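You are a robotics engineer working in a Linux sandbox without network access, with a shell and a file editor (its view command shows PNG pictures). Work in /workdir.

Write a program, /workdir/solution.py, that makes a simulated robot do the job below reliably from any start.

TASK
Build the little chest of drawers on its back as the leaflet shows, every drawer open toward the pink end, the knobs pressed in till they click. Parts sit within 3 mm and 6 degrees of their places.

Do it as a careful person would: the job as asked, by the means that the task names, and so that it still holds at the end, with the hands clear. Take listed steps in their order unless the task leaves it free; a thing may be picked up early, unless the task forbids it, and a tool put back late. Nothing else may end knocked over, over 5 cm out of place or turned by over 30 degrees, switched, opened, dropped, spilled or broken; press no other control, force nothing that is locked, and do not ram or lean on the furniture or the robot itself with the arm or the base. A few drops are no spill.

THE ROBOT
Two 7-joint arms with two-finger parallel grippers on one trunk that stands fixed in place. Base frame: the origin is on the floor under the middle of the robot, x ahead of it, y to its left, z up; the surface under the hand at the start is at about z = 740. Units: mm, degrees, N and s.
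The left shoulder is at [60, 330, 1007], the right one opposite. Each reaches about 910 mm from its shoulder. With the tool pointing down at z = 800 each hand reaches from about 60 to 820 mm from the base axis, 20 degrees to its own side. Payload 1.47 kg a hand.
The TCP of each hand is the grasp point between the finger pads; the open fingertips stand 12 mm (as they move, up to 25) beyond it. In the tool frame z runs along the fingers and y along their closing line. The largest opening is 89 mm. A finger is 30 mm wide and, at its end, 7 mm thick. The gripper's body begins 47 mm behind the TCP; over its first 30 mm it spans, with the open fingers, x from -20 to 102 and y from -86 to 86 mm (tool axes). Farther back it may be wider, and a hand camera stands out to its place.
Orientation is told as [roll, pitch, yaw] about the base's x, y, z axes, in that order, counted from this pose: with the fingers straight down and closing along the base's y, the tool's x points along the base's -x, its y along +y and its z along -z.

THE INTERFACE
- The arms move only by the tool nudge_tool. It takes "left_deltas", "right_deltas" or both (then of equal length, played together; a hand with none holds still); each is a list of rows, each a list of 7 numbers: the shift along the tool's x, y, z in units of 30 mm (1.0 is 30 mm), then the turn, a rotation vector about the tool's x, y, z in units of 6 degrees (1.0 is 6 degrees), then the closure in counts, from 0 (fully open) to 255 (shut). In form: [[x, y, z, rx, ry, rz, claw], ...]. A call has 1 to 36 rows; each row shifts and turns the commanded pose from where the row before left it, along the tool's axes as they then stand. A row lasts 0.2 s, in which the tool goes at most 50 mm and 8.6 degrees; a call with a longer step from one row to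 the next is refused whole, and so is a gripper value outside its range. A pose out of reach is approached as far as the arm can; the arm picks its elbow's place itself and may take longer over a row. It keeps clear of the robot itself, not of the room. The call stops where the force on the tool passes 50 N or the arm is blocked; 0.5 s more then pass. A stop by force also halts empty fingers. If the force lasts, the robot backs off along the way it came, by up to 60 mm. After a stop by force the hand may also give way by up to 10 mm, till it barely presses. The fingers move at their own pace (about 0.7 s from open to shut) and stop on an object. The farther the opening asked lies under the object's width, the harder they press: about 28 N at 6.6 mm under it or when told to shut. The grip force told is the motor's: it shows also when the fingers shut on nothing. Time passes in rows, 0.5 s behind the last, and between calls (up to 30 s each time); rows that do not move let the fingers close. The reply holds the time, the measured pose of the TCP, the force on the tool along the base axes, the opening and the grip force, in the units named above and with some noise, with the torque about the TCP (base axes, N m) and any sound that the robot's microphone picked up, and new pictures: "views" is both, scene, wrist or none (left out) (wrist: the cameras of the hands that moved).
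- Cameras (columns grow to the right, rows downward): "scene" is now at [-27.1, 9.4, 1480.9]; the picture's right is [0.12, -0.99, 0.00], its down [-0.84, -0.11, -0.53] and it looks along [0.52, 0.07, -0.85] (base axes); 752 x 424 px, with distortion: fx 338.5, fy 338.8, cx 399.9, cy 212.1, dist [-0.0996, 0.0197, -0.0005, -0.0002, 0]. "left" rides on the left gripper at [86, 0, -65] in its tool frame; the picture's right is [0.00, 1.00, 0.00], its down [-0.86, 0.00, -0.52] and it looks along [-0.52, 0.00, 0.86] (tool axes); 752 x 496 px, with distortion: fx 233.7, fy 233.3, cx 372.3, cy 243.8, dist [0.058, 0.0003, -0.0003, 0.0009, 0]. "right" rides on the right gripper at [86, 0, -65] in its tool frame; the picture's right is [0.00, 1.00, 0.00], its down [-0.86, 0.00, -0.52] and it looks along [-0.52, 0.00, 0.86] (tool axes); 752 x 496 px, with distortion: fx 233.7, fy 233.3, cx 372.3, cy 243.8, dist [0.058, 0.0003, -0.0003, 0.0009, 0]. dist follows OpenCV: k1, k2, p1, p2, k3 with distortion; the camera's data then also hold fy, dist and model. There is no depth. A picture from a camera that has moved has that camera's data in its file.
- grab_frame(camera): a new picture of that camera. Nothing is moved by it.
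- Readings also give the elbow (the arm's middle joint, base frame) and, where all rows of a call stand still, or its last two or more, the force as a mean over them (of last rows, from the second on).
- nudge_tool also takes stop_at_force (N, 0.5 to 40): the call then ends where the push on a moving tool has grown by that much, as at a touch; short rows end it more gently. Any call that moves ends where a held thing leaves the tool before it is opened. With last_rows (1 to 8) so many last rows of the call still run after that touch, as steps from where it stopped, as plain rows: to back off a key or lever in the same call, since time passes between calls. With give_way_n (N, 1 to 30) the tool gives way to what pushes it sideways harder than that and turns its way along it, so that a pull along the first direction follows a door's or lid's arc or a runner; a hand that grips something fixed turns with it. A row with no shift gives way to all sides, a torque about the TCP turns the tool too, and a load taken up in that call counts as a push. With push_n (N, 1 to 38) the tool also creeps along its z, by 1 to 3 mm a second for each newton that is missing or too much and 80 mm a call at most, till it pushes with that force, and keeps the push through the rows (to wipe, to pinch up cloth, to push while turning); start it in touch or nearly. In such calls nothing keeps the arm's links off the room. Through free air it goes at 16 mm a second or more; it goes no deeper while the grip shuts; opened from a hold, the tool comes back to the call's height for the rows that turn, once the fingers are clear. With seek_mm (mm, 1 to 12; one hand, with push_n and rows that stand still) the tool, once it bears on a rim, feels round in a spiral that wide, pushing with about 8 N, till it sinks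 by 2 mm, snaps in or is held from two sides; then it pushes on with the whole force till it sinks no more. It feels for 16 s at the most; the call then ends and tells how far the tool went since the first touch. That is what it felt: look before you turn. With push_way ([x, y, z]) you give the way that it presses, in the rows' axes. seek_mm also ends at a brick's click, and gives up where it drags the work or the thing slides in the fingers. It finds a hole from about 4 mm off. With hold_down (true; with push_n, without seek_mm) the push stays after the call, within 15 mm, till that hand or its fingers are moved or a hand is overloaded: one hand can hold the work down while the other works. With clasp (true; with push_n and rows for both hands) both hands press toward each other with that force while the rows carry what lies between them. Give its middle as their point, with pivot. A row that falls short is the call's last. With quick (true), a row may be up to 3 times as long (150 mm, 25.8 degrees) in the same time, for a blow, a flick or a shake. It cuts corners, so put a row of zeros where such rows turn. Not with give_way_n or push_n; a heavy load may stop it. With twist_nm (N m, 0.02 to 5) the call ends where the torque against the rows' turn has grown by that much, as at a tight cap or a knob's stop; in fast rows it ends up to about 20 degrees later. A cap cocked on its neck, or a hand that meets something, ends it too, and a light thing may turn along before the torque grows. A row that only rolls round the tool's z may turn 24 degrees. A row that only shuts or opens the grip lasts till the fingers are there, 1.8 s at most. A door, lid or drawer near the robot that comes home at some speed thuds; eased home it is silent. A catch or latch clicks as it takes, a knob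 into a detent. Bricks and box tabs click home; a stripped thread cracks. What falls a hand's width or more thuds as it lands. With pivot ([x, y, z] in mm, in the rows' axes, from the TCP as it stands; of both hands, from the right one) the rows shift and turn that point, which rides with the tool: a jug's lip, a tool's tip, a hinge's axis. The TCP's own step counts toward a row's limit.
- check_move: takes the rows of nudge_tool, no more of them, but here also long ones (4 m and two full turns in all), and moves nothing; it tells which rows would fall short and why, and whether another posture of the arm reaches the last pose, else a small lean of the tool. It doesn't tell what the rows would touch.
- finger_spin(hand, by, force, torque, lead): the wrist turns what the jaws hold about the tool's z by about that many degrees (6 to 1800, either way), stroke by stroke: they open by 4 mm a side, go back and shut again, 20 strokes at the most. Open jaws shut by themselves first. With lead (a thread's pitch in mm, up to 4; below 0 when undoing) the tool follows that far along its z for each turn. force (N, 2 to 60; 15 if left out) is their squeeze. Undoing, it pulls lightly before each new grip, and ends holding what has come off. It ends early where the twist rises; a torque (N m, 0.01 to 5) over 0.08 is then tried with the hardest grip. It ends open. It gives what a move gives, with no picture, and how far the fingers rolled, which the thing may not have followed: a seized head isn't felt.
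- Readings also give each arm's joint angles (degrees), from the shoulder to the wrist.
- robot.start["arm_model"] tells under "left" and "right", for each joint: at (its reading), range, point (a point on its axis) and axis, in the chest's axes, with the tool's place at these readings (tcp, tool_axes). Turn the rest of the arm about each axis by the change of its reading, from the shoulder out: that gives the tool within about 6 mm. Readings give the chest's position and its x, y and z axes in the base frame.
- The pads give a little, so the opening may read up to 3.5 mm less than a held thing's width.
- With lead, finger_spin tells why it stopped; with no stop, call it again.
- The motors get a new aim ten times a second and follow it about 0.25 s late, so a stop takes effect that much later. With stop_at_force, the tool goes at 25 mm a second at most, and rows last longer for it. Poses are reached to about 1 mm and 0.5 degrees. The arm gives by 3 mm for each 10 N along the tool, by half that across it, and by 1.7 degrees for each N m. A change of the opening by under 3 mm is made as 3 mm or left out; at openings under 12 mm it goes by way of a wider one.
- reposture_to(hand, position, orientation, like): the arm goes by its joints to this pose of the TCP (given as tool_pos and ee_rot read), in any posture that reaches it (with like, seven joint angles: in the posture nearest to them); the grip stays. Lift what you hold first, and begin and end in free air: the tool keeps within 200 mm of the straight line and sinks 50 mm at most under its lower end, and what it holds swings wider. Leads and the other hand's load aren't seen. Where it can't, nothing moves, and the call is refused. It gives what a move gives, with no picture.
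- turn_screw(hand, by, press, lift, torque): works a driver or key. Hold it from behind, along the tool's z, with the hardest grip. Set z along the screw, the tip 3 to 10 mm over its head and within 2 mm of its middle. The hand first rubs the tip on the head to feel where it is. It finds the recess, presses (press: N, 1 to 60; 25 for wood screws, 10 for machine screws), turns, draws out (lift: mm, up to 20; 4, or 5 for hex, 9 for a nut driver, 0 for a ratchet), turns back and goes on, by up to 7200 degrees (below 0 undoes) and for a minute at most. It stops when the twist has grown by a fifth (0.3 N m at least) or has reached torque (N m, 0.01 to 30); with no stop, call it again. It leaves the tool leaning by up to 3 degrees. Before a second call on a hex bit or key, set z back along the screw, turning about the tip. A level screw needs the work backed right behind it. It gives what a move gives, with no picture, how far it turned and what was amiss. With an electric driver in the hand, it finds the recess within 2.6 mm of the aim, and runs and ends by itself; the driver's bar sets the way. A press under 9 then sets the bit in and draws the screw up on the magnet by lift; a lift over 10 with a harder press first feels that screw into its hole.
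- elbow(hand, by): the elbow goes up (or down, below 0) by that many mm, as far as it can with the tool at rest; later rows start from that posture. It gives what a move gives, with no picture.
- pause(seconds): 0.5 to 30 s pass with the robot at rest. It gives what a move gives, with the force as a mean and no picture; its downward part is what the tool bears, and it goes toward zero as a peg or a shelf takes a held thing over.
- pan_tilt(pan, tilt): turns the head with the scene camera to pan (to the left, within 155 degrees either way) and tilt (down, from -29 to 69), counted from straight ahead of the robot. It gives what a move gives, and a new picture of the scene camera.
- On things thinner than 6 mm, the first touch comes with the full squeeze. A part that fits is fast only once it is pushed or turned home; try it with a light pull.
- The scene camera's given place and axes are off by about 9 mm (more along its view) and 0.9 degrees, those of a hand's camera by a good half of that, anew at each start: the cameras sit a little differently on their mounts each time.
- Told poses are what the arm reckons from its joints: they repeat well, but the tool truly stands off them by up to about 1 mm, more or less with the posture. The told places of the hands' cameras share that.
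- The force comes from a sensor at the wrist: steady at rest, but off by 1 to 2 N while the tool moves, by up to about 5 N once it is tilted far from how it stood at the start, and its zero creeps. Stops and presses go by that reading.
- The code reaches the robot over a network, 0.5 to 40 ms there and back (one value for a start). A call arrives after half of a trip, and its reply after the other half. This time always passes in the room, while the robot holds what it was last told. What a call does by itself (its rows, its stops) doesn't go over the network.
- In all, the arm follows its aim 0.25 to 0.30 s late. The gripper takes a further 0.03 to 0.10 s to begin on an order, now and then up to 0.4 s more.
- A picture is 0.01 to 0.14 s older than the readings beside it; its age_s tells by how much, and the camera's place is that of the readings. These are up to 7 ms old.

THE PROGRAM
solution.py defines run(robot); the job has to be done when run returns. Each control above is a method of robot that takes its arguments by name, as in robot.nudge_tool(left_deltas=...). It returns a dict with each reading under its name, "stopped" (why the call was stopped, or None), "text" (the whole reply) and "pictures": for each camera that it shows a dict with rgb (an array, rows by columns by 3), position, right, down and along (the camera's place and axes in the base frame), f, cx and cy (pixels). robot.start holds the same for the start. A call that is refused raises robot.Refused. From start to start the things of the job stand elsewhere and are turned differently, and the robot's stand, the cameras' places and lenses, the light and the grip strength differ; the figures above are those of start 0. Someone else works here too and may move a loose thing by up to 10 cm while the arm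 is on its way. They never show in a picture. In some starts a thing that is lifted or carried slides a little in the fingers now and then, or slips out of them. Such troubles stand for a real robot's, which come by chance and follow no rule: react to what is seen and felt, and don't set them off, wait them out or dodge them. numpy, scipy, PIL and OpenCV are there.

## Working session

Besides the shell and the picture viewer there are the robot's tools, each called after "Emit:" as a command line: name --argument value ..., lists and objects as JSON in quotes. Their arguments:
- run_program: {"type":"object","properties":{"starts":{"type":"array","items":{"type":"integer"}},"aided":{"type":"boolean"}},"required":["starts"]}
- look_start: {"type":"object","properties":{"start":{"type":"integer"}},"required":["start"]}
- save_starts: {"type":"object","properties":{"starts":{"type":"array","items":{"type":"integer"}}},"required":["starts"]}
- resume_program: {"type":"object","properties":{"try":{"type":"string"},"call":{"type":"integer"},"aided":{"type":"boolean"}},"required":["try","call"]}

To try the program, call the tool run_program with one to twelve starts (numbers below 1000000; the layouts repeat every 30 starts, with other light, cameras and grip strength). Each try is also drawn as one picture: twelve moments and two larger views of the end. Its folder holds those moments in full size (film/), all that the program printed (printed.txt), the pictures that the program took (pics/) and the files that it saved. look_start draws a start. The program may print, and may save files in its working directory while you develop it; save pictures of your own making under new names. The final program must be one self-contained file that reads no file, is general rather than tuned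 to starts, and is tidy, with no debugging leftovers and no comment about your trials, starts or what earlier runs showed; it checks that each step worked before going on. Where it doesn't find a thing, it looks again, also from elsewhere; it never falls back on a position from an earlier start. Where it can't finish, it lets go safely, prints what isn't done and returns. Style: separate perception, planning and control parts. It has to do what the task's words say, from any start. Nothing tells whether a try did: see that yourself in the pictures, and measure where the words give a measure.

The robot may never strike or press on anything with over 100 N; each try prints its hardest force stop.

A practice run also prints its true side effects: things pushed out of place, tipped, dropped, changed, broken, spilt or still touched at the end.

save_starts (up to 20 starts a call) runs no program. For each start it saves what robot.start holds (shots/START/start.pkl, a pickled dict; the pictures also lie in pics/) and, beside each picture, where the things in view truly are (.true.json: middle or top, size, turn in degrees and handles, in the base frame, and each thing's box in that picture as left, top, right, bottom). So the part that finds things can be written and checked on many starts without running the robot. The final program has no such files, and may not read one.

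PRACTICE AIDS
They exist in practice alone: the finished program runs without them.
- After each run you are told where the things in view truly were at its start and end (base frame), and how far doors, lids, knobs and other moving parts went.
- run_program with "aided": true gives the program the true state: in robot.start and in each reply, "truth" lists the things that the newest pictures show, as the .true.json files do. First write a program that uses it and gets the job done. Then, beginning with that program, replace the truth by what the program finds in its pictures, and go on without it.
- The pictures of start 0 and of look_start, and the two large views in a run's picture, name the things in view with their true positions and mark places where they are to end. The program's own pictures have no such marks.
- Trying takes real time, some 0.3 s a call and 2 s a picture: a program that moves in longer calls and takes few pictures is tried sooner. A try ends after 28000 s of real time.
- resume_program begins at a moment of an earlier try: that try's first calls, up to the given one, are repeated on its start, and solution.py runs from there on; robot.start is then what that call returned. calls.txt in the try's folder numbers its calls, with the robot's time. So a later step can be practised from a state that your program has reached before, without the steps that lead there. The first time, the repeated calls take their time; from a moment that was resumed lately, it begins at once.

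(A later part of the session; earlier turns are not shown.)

```bash
cd /workdir; cat src/30_pictures.py src/35_room.py
```

```text
# ======================================================================================
# Perception: pictures, and fitting the edges of a model to them
# ======================================================================================


def sample(image, pixels):
    """The image's values at fractional pixels."""
    flat = np.ascontiguousarray(pixels, np.float32).reshape(-1, 2)
    padded = np.zeros((-(-len(flat) // 1024) * 1024 or 1024, 2), np.float32)
    padded[:len(flat)] = flat
    values = cv2.remap(image, padded.reshape(-1, 1024, 2), None, cv2.INTER_LINEAR, borderMode=cv2.BORDER_REPLICATE)
    return values.reshape(len(padded), -1)[:len(flat)].reshape(pixels.shape[:-1] + image.shape[2:])


# Each paint is a line of hues (log red/green, log blue/green, counted from the table's), with a tolerance
# and the least brightness (log, counted from the table's).
PAINTS = {
    "table": ((0.0, 0.0), (0.0, 0.01), 0.06, -1.6),
    "pink": ((0.5, 0.2), (0.8, 0.27), 0.09, -2.0),
    "white": ((0.17, 0.11), (0.26, 0.11), 0.05, -0.8),
    "teal": ((-0.3, 0.13), (-1.2, 0.22), 0.1, -2.2),
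    "blue": ((0.05, 0.35), (-0.2, 0.9), 0.12, -2.2),
    "board": ((0.23, 0.0), (0.32, -0.07), 0.055, -1.4),
    "gold": ((0.34, -0.26), (0.52, -0.8), 0.08, -1.4),
    "brass": ((0.22, -0.45), (0.6, -1.5), 0.19, -2.2),
}


class Camera:
    """What has been learnt about a camera: how it truly sits on its mount, and the table's colour in its pictures."""

    def __init__(self):
        self.correction = np.eye(4)
        self.table_colour = np.log([100.0, 120.0, 101.0])

    def balance(self, logs):
        """Takes the table's colour from a picture that shows enough of it."""
        logs = logs[::4, ::4].reshape(-1, 3)
        hues = logs[:, ::2] - logs[:, 1:2]
        green = (np.abs(hues.sum(1) + 0.36) < 0.15) & (np.abs(hues[:, 0] - hues[:, 1]) < 0.45) & (logs[:, 1] > 3.7)
        if green.mean() > 0.08:
            hue = np.median(hues[green], 0)
            green &= np.linalg.norm(hues - hue, axis=1) < 0.07
            self.table_colour = np.median(logs[green, 1]) + np.insert(np.median(hues[green], 0), 1, 0)


class Picture:
    """A picture with its camera's pose; `tool` and `screens` are the hand and what it hides."""

    def __init__(self, data, camera, tool=None, screens=None):
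        self.rgb = np.asarray(data["rgb"])
        self.camera, self.tool, self.screens = camera, tool, screens or Boxes()
        self.told = rigid(pose(data["position"], np.array([data["right"], data["down"], data["along"]]).T))
        self.focal = np.array([data["f"], data.get("fy", data["f"])], float)
        self.centre = np.array([data["cx"], data["cy"]], float)
        self.dist = np.array(data.get("dist", np.zeros(5)), float)
        self.smooth = cv2.GaussianBlur(self.rgb.astype(np.float32), (0, 0), 0.6)
        logs = np.log(self.smooth + 2)
        camera.balance(logs)
        logs -= camera.table_colour.astype(np.float32)
        self.hues, self.brightness = logs[..., ::2] - logs[..., 1:2], logs.max(2)
        self._tensors, self._robot = {}, None

    @property
    def frame(self):
        return self.told @ self.camera.correction

    @property
    def eye(self):
        return self.frame[:3, 3]

    def project(self, points, frame=None):
        frame = self.frame if frame is None else frame
        local = (np.asarray(points, float) - frame[:3, 3]) @ frame[:3, :3]
        depth = np.maximum(local[..., 2], 1e-3)
        x, y = np.clip(local[..., 0] / depth, -2.5, 2.5), np.clip(local[..., 1] / depth, -2.5, 2.5)
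        k1, k2, p1, p2, k3 = self.dist
        r2 = x * x + y * y
        radial = 1 + r2 * (k1 + r2 * (k2 + r2 * k3))
        bent = np.stack([x * radial + 2 * p1 * x * y + p2 * (r2 + 2 * x * x),
                         y * radial + p1 * (r2 + 2 * y * y) + 2 * p2 * x * y], -1)
        return bent * self.focal + self.centre

    def rays(self, pixels):
        matrix = np.array([[self.focal[0], 0, self.centre[0]], [0, self.focal[1], self.centre[1]], [0, 0, 1]])
        criteria = (cv2.TERM_CRITERIA_COUNT, 25, 0)
        flat = cv2.undistortPointsIter(np.asarray(pixels, float).reshape(-1, 1, 2), matrix, self.dist, None, None,
                                       criteria).reshape(-1, 2)
        return unit(np.c_[flat, np.ones(len(flat))] @ self.frame[:3, :3].T)

    def on_level(self, pixels, height):
        """Where the rays through these pixels meet a level plane."""
        rays = self.rays(pixels)
        return self.eye + rays * ((height - self.eye[2]) / np.minimum(rays[:, 2], -1e-3))[:, None]

    def inside(self, pixels, margin=4):
        height, width = self.rgb.shape[:2]
        return ((pixels > margin) & (pixels < np.array([width, height]) - 1 - margin)).all(-1)

    def shows(self, points, screens=None):
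        """Whether each point is in the picture and hidden neither by the hand nor by the screens."""
        ahead = (points - self.eye) @ self.frame[:3, 2] > 10
        seen = ahead & self.inside(self.project(points))
        for boxes in (self.screens, screens):
            if boxes is not None and seen.any():
                seen[seen] = boxes.reach(self.eye, points[seen]) >= 1
        return seen

    def cover(self, boxes):
        """A mask of the pixels that these boxes fill."""
        mask = np.zeros(self.rgb.shape[:2], np.uint8)
        lattice = np.array(list(itertools.product(np.linspace(-1, 1, 6), repeat=3)))
        for frame, half in zip(boxes.frames, boxes.halves):
            points = apply(frame, lattice * half)
            local = apply(inverse(self.frame), points)
            points = points[local[:, 2] > 0.3 * np.abs(local[:, :2]).max(1) + 2]
            if len(points):
                cv2.fillConvexPoly(mask, cv2.convexHull(np.round(self.project(points)).astype(np.int32)), 1)
        return mask

    def open_pixels(self, boxes):
        """A mask of the pixels that neither the robot nor these boxes fill."""
        if self._robot is None or self._robot[0] is not self.camera.correction:
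            self._robot = self.camera.correction, cv2.dilate(self.cover(self.screens), np.ones((7, 7)))
        mask = (1 - (self._robot[1] | self.cover(boxes))).astype(np.float32)
        mask[[0, 1, -2, -1]] = mask[:, [0, 1, -2, -1]] = 0
        return mask

    def witness(self, points, paints, open_pixels):
        """For each point: how surely the picture has one of the paints there, and whether it is in open view."""
        pixels = self.project(points)
        seen = sample(open_pixels, pixels) * ((points - self.eye) @ self.frame[:3, 2] > 10)
        return self.painted(pixels, paints) * seen, seen

    def painted(self, pixels, paints):
        """How surely each pixel shows one of the paints, from 0 to 1."""
        hues, brightness = sample(self.hues, pixels), sample(self.brightness, pixels)
        result = np.zeros(brightness.shape)
        for paint in paints:
            start, end, tolerance, darkest = PAINTS[paint]
            way, offset = np.subtract(end, start), hues - start
            distance = np.linalg.norm(offset - np.clip(offset @ way / (way @ way), 0, 1)[..., None] * way, axis=-1)
            result = np.maximum(result, np.clip(np.minimum(3 - 2 * distance / tolerance,
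                                                           (brightness - darkest) * 4), 0, 1))
        return result

    def edge_strength(self, pixels, normals, blur=0.0):
        """How plainly an edge across each normal shows at the pixels, or within about `blur` of them; from 0 to 1."""
        if blur not in self._tensors:
            gx, gy = (cv2.Sobel(self.smooth, cv2.CV_32F, dx, 1 - dx, scale=1 / 8) for dx in (1, 0))
            tensor = np.dstack([(gx * gx).sum(2), (gx * gy).sum(2), (gy * gy).sum(2)])
            self._tensors[blur] = cv2.GaussianBlur(tensor, (0, 0), blur) * math.hypot(1, blur) if blur else tensor
        xx, xy, yy = np.moveaxis(sample(self._tensors[blur], pixels), -1, 0)
        nx, ny = normals[..., 0], normals[..., 1]
        across = np.maximum(xx * nx * nx + 2 * xy * nx * ny + yy * ny * ny, 0)
        strength = np.maximum(np.sqrt(across) - np.sqrt(np.maximum(xx + yy - across, 0)), 0)
        return strength / (strength + 8)


class Outline:
    """The edge points of a shape that one picture shows, and where they were found in it."""

    def __init__(self, picture, shape, frame, screens=None):
        self.picture = picture
        points, tangents = shape.points, shape.tangents
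        blocks = shape.boxes.grown(-0.2).moved(frame)
        seen = picture.shows(apply(frame, points), blocks + screens if screens else blocks)
        points, tangents = points[seen], tangents[seen]
        along = picture.project(apply(frame, points + tangents)) - picture.project(apply(frame, points))
        scale = picture.focal[0] / np.linalg.norm(apply(frame, points) - picture.eye, axis=1)
        clear = np.linalg.norm(along, axis=1) > 0.25 * scale
        self.points, self.along = points[clear], unit(along[clear])
        self.normals = self.along[:, ::-1] * (1, -1)
        self.found = self.weights = np.zeros(len(self.points))

    def strength(self, frames):
        """The summed edge strength for each of many poses."""
        return self.picture.edge_strength(self.picture.project(apply_each(frames, self.points)), self.normals).sum(1)

    def match(self, frame, reach):
        """Looks for the edges within `reach` pixels across the model's edges."""
        if not len(self.points):
            return self
        pixels = self.picture.project(apply(frame, self.points))
        steps = np.arange(-reach - 1, reach + 1.01, 0.5)
        grid = (pixels[:, None, None] + steps[:, None, None] * self.normals[:, None, None]
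                + np.array([-1.5, -0.5, 0.5, 1.5])[:, None] * self.along[:, None, None])
        profile = sample(self.picture.smooth, grid).mean(2)
        slope = np.linalg.norm(profile[:, 2:] - profile[:, :-2], axis=2)
        middle = slope[:, 1:-1]
        peaks = (middle >= slope[:, :-2]) & (middle >= slope[:, 2:])
        merit = peaks * np.sqrt(middle) * np.exp(-0.5 * (steps[2:-2] / (0.7 * reach)) ** 2)
        rows, best = np.arange(len(pixels)), merit.argmax(1)
        before, top, after = (slope[rows, best + k] for k in range(3))
        offset = steps[best + 2] + 0.25 * np.clip((after - before) / np.maximum(2 * top - before - after, 1e-6), -1, 1)
        self.found = (pixels * self.normals).sum(1) + offset
        self.weights = peaks[rows, best] * np.clip((top - 2.5) / 8, 0, 1)
        return self

    def errors(self, frame, camera_frame=None):
        """How many pixels each model edge lies off the edge found."""
        return (self.picture.project(apply(frame, self.points), camera_frame) * self.normals).sum(1) - self.found


def minimise(errors, weights, spread, start=None, rounds=4, tolerance=0.5):
    """Robust least squares on pixel errors; `spread` is how far each unknown may be from zero."""
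    spread = np.asarray(spread, float)
    values = np.zeros(len(spread)) if start is None else np.array(start, float)
    free = np.flatnonzero(spread > 0)
    base = errors(values)
    slopes = np.stack([(errors(values + 0.01 * np.eye(len(values))[k]) - base) / 0.01 for k in free], 1)
    step = np.zeros(len(free))
    for _ in range(rounds):
        trust = weights / (1 + ((base + slopes @ step) / tolerance) ** 2)
        normal = slopes.T @ (slopes * trust[:, None]) + np.diag(spread[free] ** -2.0)
        step = -np.linalg.solve(normal, slopes.T @ (trust * base) + values[free] / spread[free] ** 2)
    values[free] += step
    return values


def search_pose(pictures, shape, frame, pivot, ranges, screens=None):
    """The pose with the plainest edges among offsets in the pivot's axes; ranges: {axis: (half span, step)}."""
    outlines = [Outline(p, shape, frame, screens) for p in pictures]
    ticks = [np.arange(-ranges[k][0], ranges[k][0] + 1e-6, ranges[k][1]) if k in ranges else [0.0] for k in range(6)]
    frames = pivot @ twists(np.array(list(itertools.product(*ticks)))) @ inverse(pivot) @ frame
    batches = np.array_split(frames, len(frames) // 500 + 1)
    merit = sum(np.concatenate([o.strength(b) for b in batches]) for o in outlines if len(o.points))
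    return frames[np.argmax(merit)] if np.ndim(merit) else frame


def fit_pose(pictures, shape, frame, pivot, spread, screens=None, prior=None):
    """Refines a pose on the edges, by offsets in the pivot's axes. Gives it with the share of the edges that agree."""
    local = inverse(pivot) @ (frame if prior is None else prior)
    offset = inverse(pivot) @ frame @ inverse(local)
    values = np.r_[offset[:3, 3], rotation_vector(offset)]
    for reach in (2.5, 1.5, 1.5):
        outlines = [Outline(p, shape, frame, screens).match(frame, reach) for p in pictures]
        if sum(len(o.points) for o in outlines) < 12:
            return frame, 0.0
        weights = np.concatenate([o.weights for o in outlines])

        def errors(v, outlines=outlines):
            return np.concatenate([o.errors(pivot @ twist(v) @ local) for o in outlines])

        values = minimise(errors, weights, spread, values)
        frame = pivot @ twist(values) @ local
    return frame, float(np.mean((np.abs(errors(values)) < 0.8) & (weights > 0.15)))

# ======================================================================================
# Perception: the room
# ======================================================================================

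LEAFLET_LEAN, LEAFLET_LENGTH = 24.0, 300.0
CLUTTER_HEIGHT = 42.0


class Grid:
    """Square cells over the table, indexed [x, y]."""

    def __init__(self, cell, x=(160.0, 1000.0), y=(-640.0, 680.0)):
        self.cell, self.origin = cell, np.array([x[0], y[0]])
        self.xs, self.ys = np.arange(x[0], x[1] + cell / 2, cell), np.arange(y[0], y[1] + cell / 2, cell)

    @staticmethod
    def around(centre, reach, cell):
        reach = math.ceil(reach / cell) * cell
        return Grid(cell, (centre[0] - reach, centre[0] + reach), (centre[1] - reach, centre[1] + reach))

    def at(self, height):
        return np.stack([*np.meshgrid(self.xs, self.ys, indexing="ij"), np.full((len(self.xs), len(self.ys)), height)], -1)


def tally(pictures, points, paints, boxes):
    """For each point: in how many pictures it has one of the paints, and how many have it in open view."""
    results = [p.witness(points, paints, p.open_pixels(boxes)) for p in pictures]
    return np.sum(results, 0)


def measure_room(pictures):
    """The table's extent (x0, x1, y0, y1), and boxes for the walls and the leaflets that stand on it."""
    grid = Grid(4.0)
    points = grid.at(TABLE)
    bare = ndimage.binary_opening(tally(pictures, points, ["table"], Boxes())[0] > 0.9, np.ones((3, 3)))
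    xs, ys = grid.xs[bare.sum(1) > 25], grid.ys[bare.sum(0) > 25]
    if not len(xs) or not len(ys):
        return None, Boxes()
    extent = xs[0], xs[-1], ys[0], ys[-1]
    fixtures = Boxes.spanning((-600, 1500, ys[-1], ys[-1] + 300, 0, 2500), (xs[-1], xs[-1] + 300, -1500, 1500, 0, 2500))
    paper = (tally(pictures, points, ["white"], Boxes())[0] > 0.9) & ~bare
    paper = ndimage.binary_fill_holes(ndimage.binary_closing(paper, np.ones((3, 3)))) & ~bare
    paper &= (points[..., 0] > xs[0] + 100) & (points[..., 0] < xs[-1] - 20) & (points[..., 1] < ys[-1] - 20)
    labels, count = ndimage.label(ndimage.binary_opening(paper, np.ones((15, 30))))
    for label in range(1, count + 1):
        cells = points[labels == label]
        foot = cells[:, 0].min()
        sides = cells[cells[:, 0] < foot + 40, 1]
        card = Boxes.spanning((0, 400, sides.min() - 5, sides.max() + 5, -100, LEAFLET_LENGTH))
        fixtures += card.moved(shift(foot - 5, 0, TABLE) @ turn(y=LEAFLET_LEAN))
    return extent, fixtures


class Clutter:
    """Whatever else stands on the table, as a field of distances. Space is free where bare table shows through it."""

    def __init__(self, pictures, world):
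        self.grid, self.views = Grid(2.0), []
        self.add(pictures, world)

    def add(self, pictures, world):
        """Takes in more pictures; they have to show the things where the world now has them."""
        known = world.solids().grown(2.5)
        self.views += [(p, p.open_pixels(known)) for p in pictures]
        points = self.grid.at(TABLE)

        def counts(places):
            return np.sum([p.witness(places, ["table"], mask) for p, mask in self.views], 0)

        bare, seen = counts(points)
        filled = (bare < 0.6) & (seen > 0.9) & world.on_table(points) & (world.fixtures.distance(
            points.reshape(-1, 3)).reshape(bare.shape) > 0)
        filled = ndimage.binary_opening(filled, np.ones((3, 3)))
        levels = np.arange(0, CLUTTER_HEIGHT + 30, self.grid.cell)
        solid = np.zeros(filled.shape + levels.shape, bool)
        for k, level in enumerate(levels[levels <= CLUTTER_HEIGHT]):
            if filled.any():
                filled[filled] = counts(points[filled] + level * UP)[0] < 0.6
            solid[:, :, k] = filled
        solid[0, 0, 0] = True
        self.field = ndimage.distance_transform_edt(~solid, self.grid.cell).astype(np.float32) - self.grid.cell / 2

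    def distance(self, points):
        cells = (points - (*self.grid.origin, TABLE)) / self.grid.cell
        inside = np.clip(cells, 0, np.array(self.field.shape) - 1)
        return (ndimage.map_coordinates(self.field, inside.T, order=1)
                + np.maximum(cells[:, 2] - inside[:, 2], 0) * self.grid.cell * 0.8)
```

```bash
cd /workdir; cat src/40_parts.py src/42_fallen.py
```

```text
# ======================================================================================
# Perception: finding the parts, and calibrating the cameras on them
# ======================================================================================

# How each kind of part can rest: its pose over a spot of the table, and the yaw after which it looks the same.
UPRIGHT, IN_RACK = (shift(z=TABLE), 180), (shift(z=TABLE + RACK_FLOOR), 180)
FLAT = shift(z=TABLE + 1.5) @ turn(x=90) @ shift(z=-DEPTH / 2), 180
RESTS = {
    "back": [UPRIGHT],
    "sleeve": [UPRIGHT],
    "long divider": [IN_RACK, FLAT],
    "cross divider": [IN_RACK, FLAT],
    "drawer": [UPRIGHT, (shift(z=TABLE + 19) @ turn(x=90) @ shift(z=-DEPTH / 2), 180),
               (shift(z=TABLE + 27) @ turn(y=90) @ shift(z=-DEPTH / 2), 180)],
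    "knob": [(shift(z=TABLE + KNOB_RADIUS) @ turn(y=-90), 360), (shift(z=TABLE + KNOB_TOP) @ turn(x=180), 1)],
}


def paints_of(kind, colour=None):
    return {"back": ["gold"], "sleeve": ["blue", "board"], "drawer": [colour], "knob": ["brass"]}.get(kind, ["board"])


def nearest_views(pictures, point, count, radius=0.0):
    """The sharpest pictures among those that show the point, or a place that far beside it."""
    places = point + radius * np.array([(x, y, 0) for x in (-1, 0, 1) for y in (-1, 0, 1)])
    showing = [p for p in pictures if p.shows(places).any()]
    return sorted(showing, key=lambda p: np.linalg.norm(p.eye - point) / p.focal[0])[:count]


def match_silhouette(pictures, shape, paints, frame, reach, yaws, others, cell=None):
    """Slides and turns a resting shape until its silhouette best fills the paint. Gives the pose and a score up to 1."""
    middle = apply(frame, shape.middle)
    cell = cell or min(np.linalg.norm(shape.half) / 20, 2.5)
    turned = [pose(middle) @ turn(z=yaw) @ pose(-middle) @ frame for yaw in yaws]
    span = math.ceil(reach / cell)
    total, weight = (np.zeros((len(turned), 2 * span + 1, 2 * span + 1)) for _ in range(2))
    for picture in pictures:
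        rays = np.array([apply(f, shape.pieces) for f in turned]) - picture.eye
        if rays[..., 2].max() > -15:
            continue
        shadows = (picture.eye + rays * ((middle[2] - picture.eye[2]) / rays[..., 2:]) - middle)[..., :2] / cell
        size = math.ceil(np.abs(shadows).max()) + 5
        if size > 130:
            continue
        points = Grid.around(middle, (size + span) * cell - 1e-6, cell).at(middle[2])
        paint, seen = (m.astype(np.float32) for m in picture.witness(points, paints, picture.open_pixels(others)))
        for k, shadow in enumerate(shadows):
            inside = np.zeros((2 * size + 1, 2 * size + 1), np.uint8)
            for piece in shadow:
                hull = cv2.convexHull(np.round((piece[:, ::-1] + size) * 16).astype(np.int32))
                cv2.fillConvexPoly(inside, hull, 1, cv2.LINE_8, 4)
            ring = cv2.dilate(inside, cv2.getStructuringElement(cv2.MORPH_ELLIPSE, (7, 7))) - inside
            inside, ring = np.float32(inside / inside.sum()), np.float32(ring / ring.sum())
            visible = cv2.matchTemplate(seen, inside, cv2.TM_CCORR)
            total[k] += cv2.matchTemplate(paint, 2 * inside - 0.6 * ring, cv2.TM_CCORR) - visible
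            weight[k] += visible
    k, i, j = np.unravel_index(total.argmax(), total.shape)
    return shift((i - span) * cell, (j - span) * cell) @ turned[k], total[k, i, j] / max(weight[k, i, j], 0.7)


def likely_spots(pictures, shape, paints, rest, world, others, count):
    """Places on the table where the pictures agree on the paint, the likeliest first."""
    size = np.sort(np.abs(rest[:3, :3]) @ shape.half)[1] * 2
    grid = Grid(min(size / 4, 6.0))
    points = grid.at(apply(rest, shape.middle)[2])
    paint, seen = tally(pictures, points, paints, others)
    usable = world.on_table(points) & (world.fixtures.distance(points.reshape(-1, 3)).reshape(seen.shape) > 5)
    width, share = max(2, round(0.8 * size / grid.cell)), (paint / (seen + 0.2)) ** 2
    merit = (ndimage.uniform_filter(share, width) - 0.9 * ndimage.uniform_filter(share, 3 * width)) * usable
    spots = []
    while merit.max() > 0.04 and len(spots) < count:
        spots.append(points.reshape(-1, 3)[merit.argmax()])
        merit[np.linalg.norm(points - spots[-1], axis=2) < 0.9 * size] = 0
    return spots


def search(pictures, shape, paints, rests, world, skip, tries):
    """Poses of a shape that rests on the table and is none of the things known, as (score, pose), the best first."""
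    others = world.solids(skip).grown(1.5)
    found = []
    for rest, period in rests:
        radius = np.linalg.norm(shape.half)
        yaws = np.arange(0, period, np.clip(240 / radius, 3, 15))
        for spot in likely_spots(pictures, shape, paints[:1], rest, world, others, tries):
            frame, views = shift(*(spot - apply(rest, shape.middle))) @ rest, nearest_views(pictures, spot, 4)
            frame, score = match_silhouette(views, shape, paints, frame, 0.6 * radius, yaws, others)
            found.append((score, frame))
    return sorted(found, key=lambda f: -f[0])


def rack_spots(pictures, world, others):
    """Places where boards may stand, those nearest to the kit's other parts first."""
    kit = np.mean([t.middle for t in world.things if t.kind in ("back", "sleeve")], 0)
    spots = likely_spots(pictures, SHAPES["sleeve"], ["board"], IN_RACK[0], world, others, 4)
    return sorted(spots, key=lambda spot: np.linalg.norm(spot - kit))


def top_edges(pictures, spot, others, count, reach=120):
    """Boards that stand in the rack near a spot, found by their bright top edges, the plainest first.

    Each is given as its score and pose under each kind's name; the kinds differ in length and notches."""
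    points = Grid.around(spot, reach, 1.0).at(TABLE + RACK_FLOOR + DEPTH)
    layers = []
    for picture in pictures:
        paint, seen = picture.witness(points, ["board", "white"], picture.open_pixels(others))
        light = np.log(sample(picture.smooth, picture.project(points)).sum(2) + 6)
        sharpness = picture.focal[0] / np.linalg.norm(picture.eye - points[reach, reach])
        layers.append((np.dstack([light, cv2.dilate(paint, np.ones((5, 5))), seen]).astype(np.float32), sharpness ** 2))
    if not layers:
        return []
    line = np.c_[np.arange(-70, 71), np.zeros(141), np.full(141, DEPTH - 1)]
    kernels = {kind: np.float32(SHAPES[kind].boxes.distance(line) < 0)[:, None] / 118 for kind in DIVIDERS}
    yaws, scores = np.arange(0, 180, 2.0), {kind: [] for kind in DIVIDERS}
    for yaw in yaws:
        total, weight = 0, 0.05
        for layer, trust in layers:
            turned = cv2.warpAffine(layer, cv2.getRotationMatrix2D((reach, reach), -yaw, 1), layer.shape[:2])
            light, paint, seen = np.moveaxis(turned, 2, 0)
            rise = light - np.maximum(np.roll(light, 4, 1), np.roll(light, -4, 1))
            total, weight = total + trust * seen * (2 * np.clip(rise / 0.1, 0, 1) * paint - 1), weight + trust * seen
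        for kind, kernel in kernels.items():
            scores[kind].append(cv2.filter2D(np.float32(total / weight), -1, kernel, borderType=cv2.BORDER_CONSTANT))
    scores = {kind: np.array(maps) for kind, maps in scores.items()}
    offsets = points[..., :2] - points[reach, reach, :2]
    places = np.array([offsets @ rotation((0, 0, yaw))[:2, :2].T for yaw in yaws], np.float32) + points[reach, reach, :2]
    merit, found = np.maximum(*scores.values()), []
    while len(found) < count and merit.max() > 0:
        k, i, j = np.unravel_index(merit.argmax(), merit.shape)
        first = max(i - 10, 0)
        rows = {kind: first + maps[k, first:i + 11, j].argmax() for kind, maps in scores.items()}
        found.append({kind: (scores[kind][k, row, j], flat_pose(*places[k, row, j], TABLE + RACK_FLOOR, yaws[k]))
                      for kind, row in rows.items()})
        local = (places - places[k, i, j]) @ rotation((0, 0, yaws[k]))[:2, :2]
        merit[(np.abs(local) < (100, 15)).all(-1)] = 0
    return found


def find_hole(picture, place, reach):
    """The pixel of a drawer's hole on the level of `place`, within reach of it; None if it isn't plain to see."""
    def patch(centre, radius, cell):
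        points = Grid.around(centre, radius, cell).at(place[2])
        return sample(picture.smooth, picture.project(points)).sum(2) + 1, points

    if not picture.shows(place[None])[0] or unit(picture.eye - place)[2] < 0.35:
        return None
    grey, points = patch(place, reach + 6, 0.5)
    grey = cv2.GaussianBlur(grey, (0, 0), 2.5)
    around = [np.roll(grey, (round(11 * math.cos(a)), round(11 * math.sin(a))), (0, 1)) for a in np.arange(12) * math.pi / 6]
    darkness = (grey / np.min(around, 0))[12:-12, 12:-12]
    if darkness.min() > 0.85:
        return None
    centre = points[12:-12, 12:-12].reshape(-1, 3)[darkness.argmin()]
    for _ in range(3):
        grey, points = patch(centre, 5.5, 0.25)
        radii = np.linalg.norm(points - centre, axis=2)
        face = np.median(grey[(radii > 4.3) & (radii < 5.5)])
        weights = np.clip((face - grey) / max(face - np.median(grey[radii < 2]), 1) * 1.5 - 0.25, 0, 1) * (radii < 4.3)
        if weights.sum() < 40:
            return None
        centre = np.average(points.reshape(-1, 3), 0, weights.ravel())
    return picture.project(centre) if picture.shows(centre[None])[0] else None


def calibrate_on_holes(pictures, drawers):
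    """Adjusts the cameras' mounts and the drawers' places until the holes agree in all the pictures."""
    cameras = list(dict.fromkeys(p.camera for p in pictures))
    holes = np.array([apply(d.pose, DEPTH * UP) for d in drawers])
    values = np.zeros(6 * len(cameras) + 2 * len(holes))

    def unpack(v):
        mounts = {camera: twist(v[6 * k:6 * k + 6]) for k, camera in enumerate(cameras)}
        return mounts, holes + np.pad(v[6 * len(cameras):].reshape(-1, 2), ((0, 0), (0, 1)))

    for reach, tolerances in ((15.0, (8, 3, 1.5)), (4.0, (1, 0.5, 0.4))):
        sightings = [(p, k, find_hole(p, hole, reach)) for p in pictures for k, hole in enumerate(unpack(values)[1])]
        sightings = [s for s in sightings if s[2] is not None]
        if len(sightings) < 4:
            return 0

        def errors(v, sightings=sightings):
            mounts, places = unpack(v)
            return np.concatenate([p.project(places[k], p.told @ mounts[p.camera]) - uv for p, k, uv in sightings])

        for tolerance in tolerances:
            spread = ([5.0] * 3 + [0.6] * 3) * len(cameras) + [20.0] * holes[:, :2].size
            values = minimise(errors, np.full(2 * len(sightings), 10.0), spread, values, tolerance=tolerance)
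        for camera, mount in unpack(values)[0].items():
            camera.correction = mount
    for drawer, before, after in zip(drawers, holes, unpack(values)[1]):
        drawer.pose = pose(after - before) @ drawer.pose
    return int((np.abs(errors(values).reshape(-1, 2)).max(1) < 1).sum())

# ======================================================================================
# Perception: finding a part that has fallen and may lie anyhow
# ======================================================================================


class Witness:
    """What one picture says about a part with these paints, where the things already known don't hide it."""

    def __init__(self, picture, paints, known):
        self.picture = picture
        height, width = picture.rgb.shape[:2]
        pixels = np.stack(np.meshgrid(np.arange(width), np.arange(height)), -1).astype(np.float32)
        self.paint = cv2.GaussianBlur(picture.painted(pixels, paints).astype(np.float32), (0, 0), 0.8)
        coarse = pixels[1::3, 1::3]
        rays = np.array_split(picture.eye + picture.rays(coarse), 40)
        depth = np.concatenate([(known + picture.screens).reach(picture.eye, batch) for batch in rays])
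        depth = np.minimum(depth, 3000).reshape(coarse.shape[:2]).astype(np.float32)
        self.depth = cv2.resize(depth, (width, height), interpolation=cv2.INTER_NEAREST)
        self.depth[[0, 1, -2, -1]] = self.depth[:, [0, 1, -2, -1]] = 0

    def _sight(self, points):
        pixels, way = self.picture.project(points), points - self.picture.eye
        return pixels, (np.linalg.norm(way, axis=-1) < sample(self.depth, pixels)) & (way @ self.picture.frame[:3, 2] > 10)

    def paint_at(self, points):
        """For each point: how surely it has the paint, and whether it is in open view."""
        pixels, seen = self._sight(points)
        return sample(self.paint, pixels) * seen, seen

    def score(self, shape, frames, blur):
        """For each pose of a shape's middle: how well paint fills the shape and edges run along its hull."""
        paint, seen = self.paint_at(apply_each(frames, shape.core - shape.middle))
        points, ways, sides = hull_edges(shape)
        pixels, plain = self._sight(apply_each(frames, points))
        along = unit(self.picture.project(apply_each(frames, points + ways)) - pixels)
        eyes = np.einsum("nji,nj->ni", frames[:, :3, :3], self.picture.eye - frames[:, :3, 3])
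        plain &= ((eyes[:, None] - points) * sides > 0).any(2)
        edges = self.picture.edge_strength(pixels, along[..., ::-1] * (1, -1), blur)
        return (2 * paint - seen).mean(1) + 3 * (plain * (edges - 0.15)).mean(1)


@functools.lru_cache(maxsize=None)
def hull_edges(shape):
    """Points on the edges of a shape's hull, from its middle, with their directions and the faces that meet there."""
    rows = []
    for axis, signs in itertools.product(range(3), itertools.product((-1, 1), repeat=2)):
        way, sides, count = np.eye(3)[axis], np.insert(signs, axis, 0), round(shape.half[axis] / shape.half.sum() * 13)
        rows += [((sides + way * (2 * k + 1 - count) / count) * shape.half, way, sides) for k in range(count)]
    return [np.array(column, float) for column in zip(*rows)]


def painted_space(witnesses, near, reach, cell):
    """Points over the table round a place, and for each the share of the pictures that show the paint there."""
    grid = Grid.around(near, reach, cell)
    points = np.array([grid.at(TABLE + level) for level in np.arange(1.5, 2 * DEPTH, cell)])
    paint, seen = np.sum([witness.paint_at(points) for witness in witnesses], 0)
    return points, paint / np.maximum(seen, 2)


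def tumbled_poses(witnesses, shape, near, reach):
    """Poses round a place that a box-like part may have, the likeliest first: many guesses each climb to their best."""
    points, share = painted_space(witnesses, near, reach, 4.0)
    spots, dice, count = points[share > 0.75], np.random.default_rng(0), 8000
    if len(spots) < 10:
        return []
    corners, swing = shape.hull.corners()[0] - shape.middle, math.degrees(1 / np.linalg.norm(shape.half))

    def rated(frames, blur):
        frames[:, 2, 3] += np.maximum(TABLE - apply_each(frames, corners)[..., 2].min(1), 0)
        return np.concatenate([sum(w.score(shape, batch, blur) for w in witnesses)
                               for batch in np.array_split(frames, len(frames) // 500 + 1)])

    def best_distinct(frames, scores, count, apart):
        frames, kept = frames[np.argsort(-scores)], []
        traits = np.c_[frames[:, :3, 3], np.einsum("nij,j,nkj->nik", frames[:, :3, :3], shape.half / 2,
                                                   frames[:, :3, :3]).reshape(-1, 9)]
        free = np.ones(len(frames), bool)
        while free.any() and len(kept) < count:
            kept.append(free.argmax())
            free &= np.linalg.norm(traits - traits[kept[-1]], axis=1) > apart
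        return frames[kept]

    tilts = dice.normal(0, 1, (count, 3)) * dice.choice((2.0, 12.0, 40.0), (count, 1))
    frames = twists(np.c_[dice.choice(spots, count), tilts]) @ twists(np.outer(dice.uniform(0, 360, count), np.eye(6)[5]))
    frames[:, :3, :3] = frames[:, :3, :3] @ dice.choice(QUARTER_TURNS, count)
    scores = rated(frames, 4.0)
    for count, tries, step, blur in ((300, 5, 7.0, 4.0), (120, 10, 3.5, 2.5), (40, 25, 1.8, 1.2), (12, 40, 0.8, 0.0)):
        frames = best_distinct(frames, scores, count, 2 * step + 2)
        scores, rows = rated(frames, blur), np.arange(len(frames))
        for _ in range(10):
            steps = dice.normal(0, step, (tries * len(frames), 6)) * dice.choice((0, 0.4, 1.2), (tries * len(frames), 6))
            guesses = np.tile(frames, (tries, 1, 1)) @ twists(steps * np.repeat((1, swing), 3))
            options = np.r_[scores, rated(guesses, blur)].reshape(tries + 1, -1)
            frames = np.r_[frames, guesses].reshape(tries + 1, -1, 4, 4)[options.argmax(0), rows]
            scores = options.max(0)
    return list(best_distinct(frames, scores, 5, 4) @ pose(-shape.middle))


def knob_poses(witnesses, near, reach):
    """Rough resting poses for a knob round a place, on the table or on top of something."""
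    points, share = painted_space(witnesses, near, reach, 2.5)
    merit, frames = ndimage.uniform_filter(share ** 2, 4), []
    while merit.max() > 0.3 and len(frames) < 8:
        centre = points.reshape(-1, 3)[merit.argmax()]
        around = np.linalg.norm(points - centre, axis=-1)
        centre = np.average(points[around < 14], 0, share[around < 14] ** 4)
        level = centre[2] - TABLE - KNOB_RADIUS
        level = next((known for known in (0, FLOOR + DEPTH) if abs(level - known) < 4), max(level, 0))
        frames += [shift(*centre[:2], level) @ rest for rest, _ in RESTS["knob"]]
        merit[around < 22] = 0
    return frames


def levelled(frame, shape, anyhow=False):
    """The pose set exactly on the table, if one of the shape's faces lies about there; or else as it would settle."""
    axis = (np.abs(frame[2, :3]) / shape.half).argmax()
    normal, middle = frame[:3, axis] * np.sign(frame[2, axis]), apply(frame, shape.middle)
    if not anyhow and (normal[2] < math.cos(math.radians(2)) or middle[2] - shape.half[axis] > TABLE + 1.3):
        return frame
    axes = rotation(unit(np.cross(normal, UP)) * math.degrees(math.acos(min(normal[2], 1)))) @ frame[:3, :3]
    return pose((*middle[:2], TABLE + shape.half[axis]), axes) @ pose(-shape.middle)
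```

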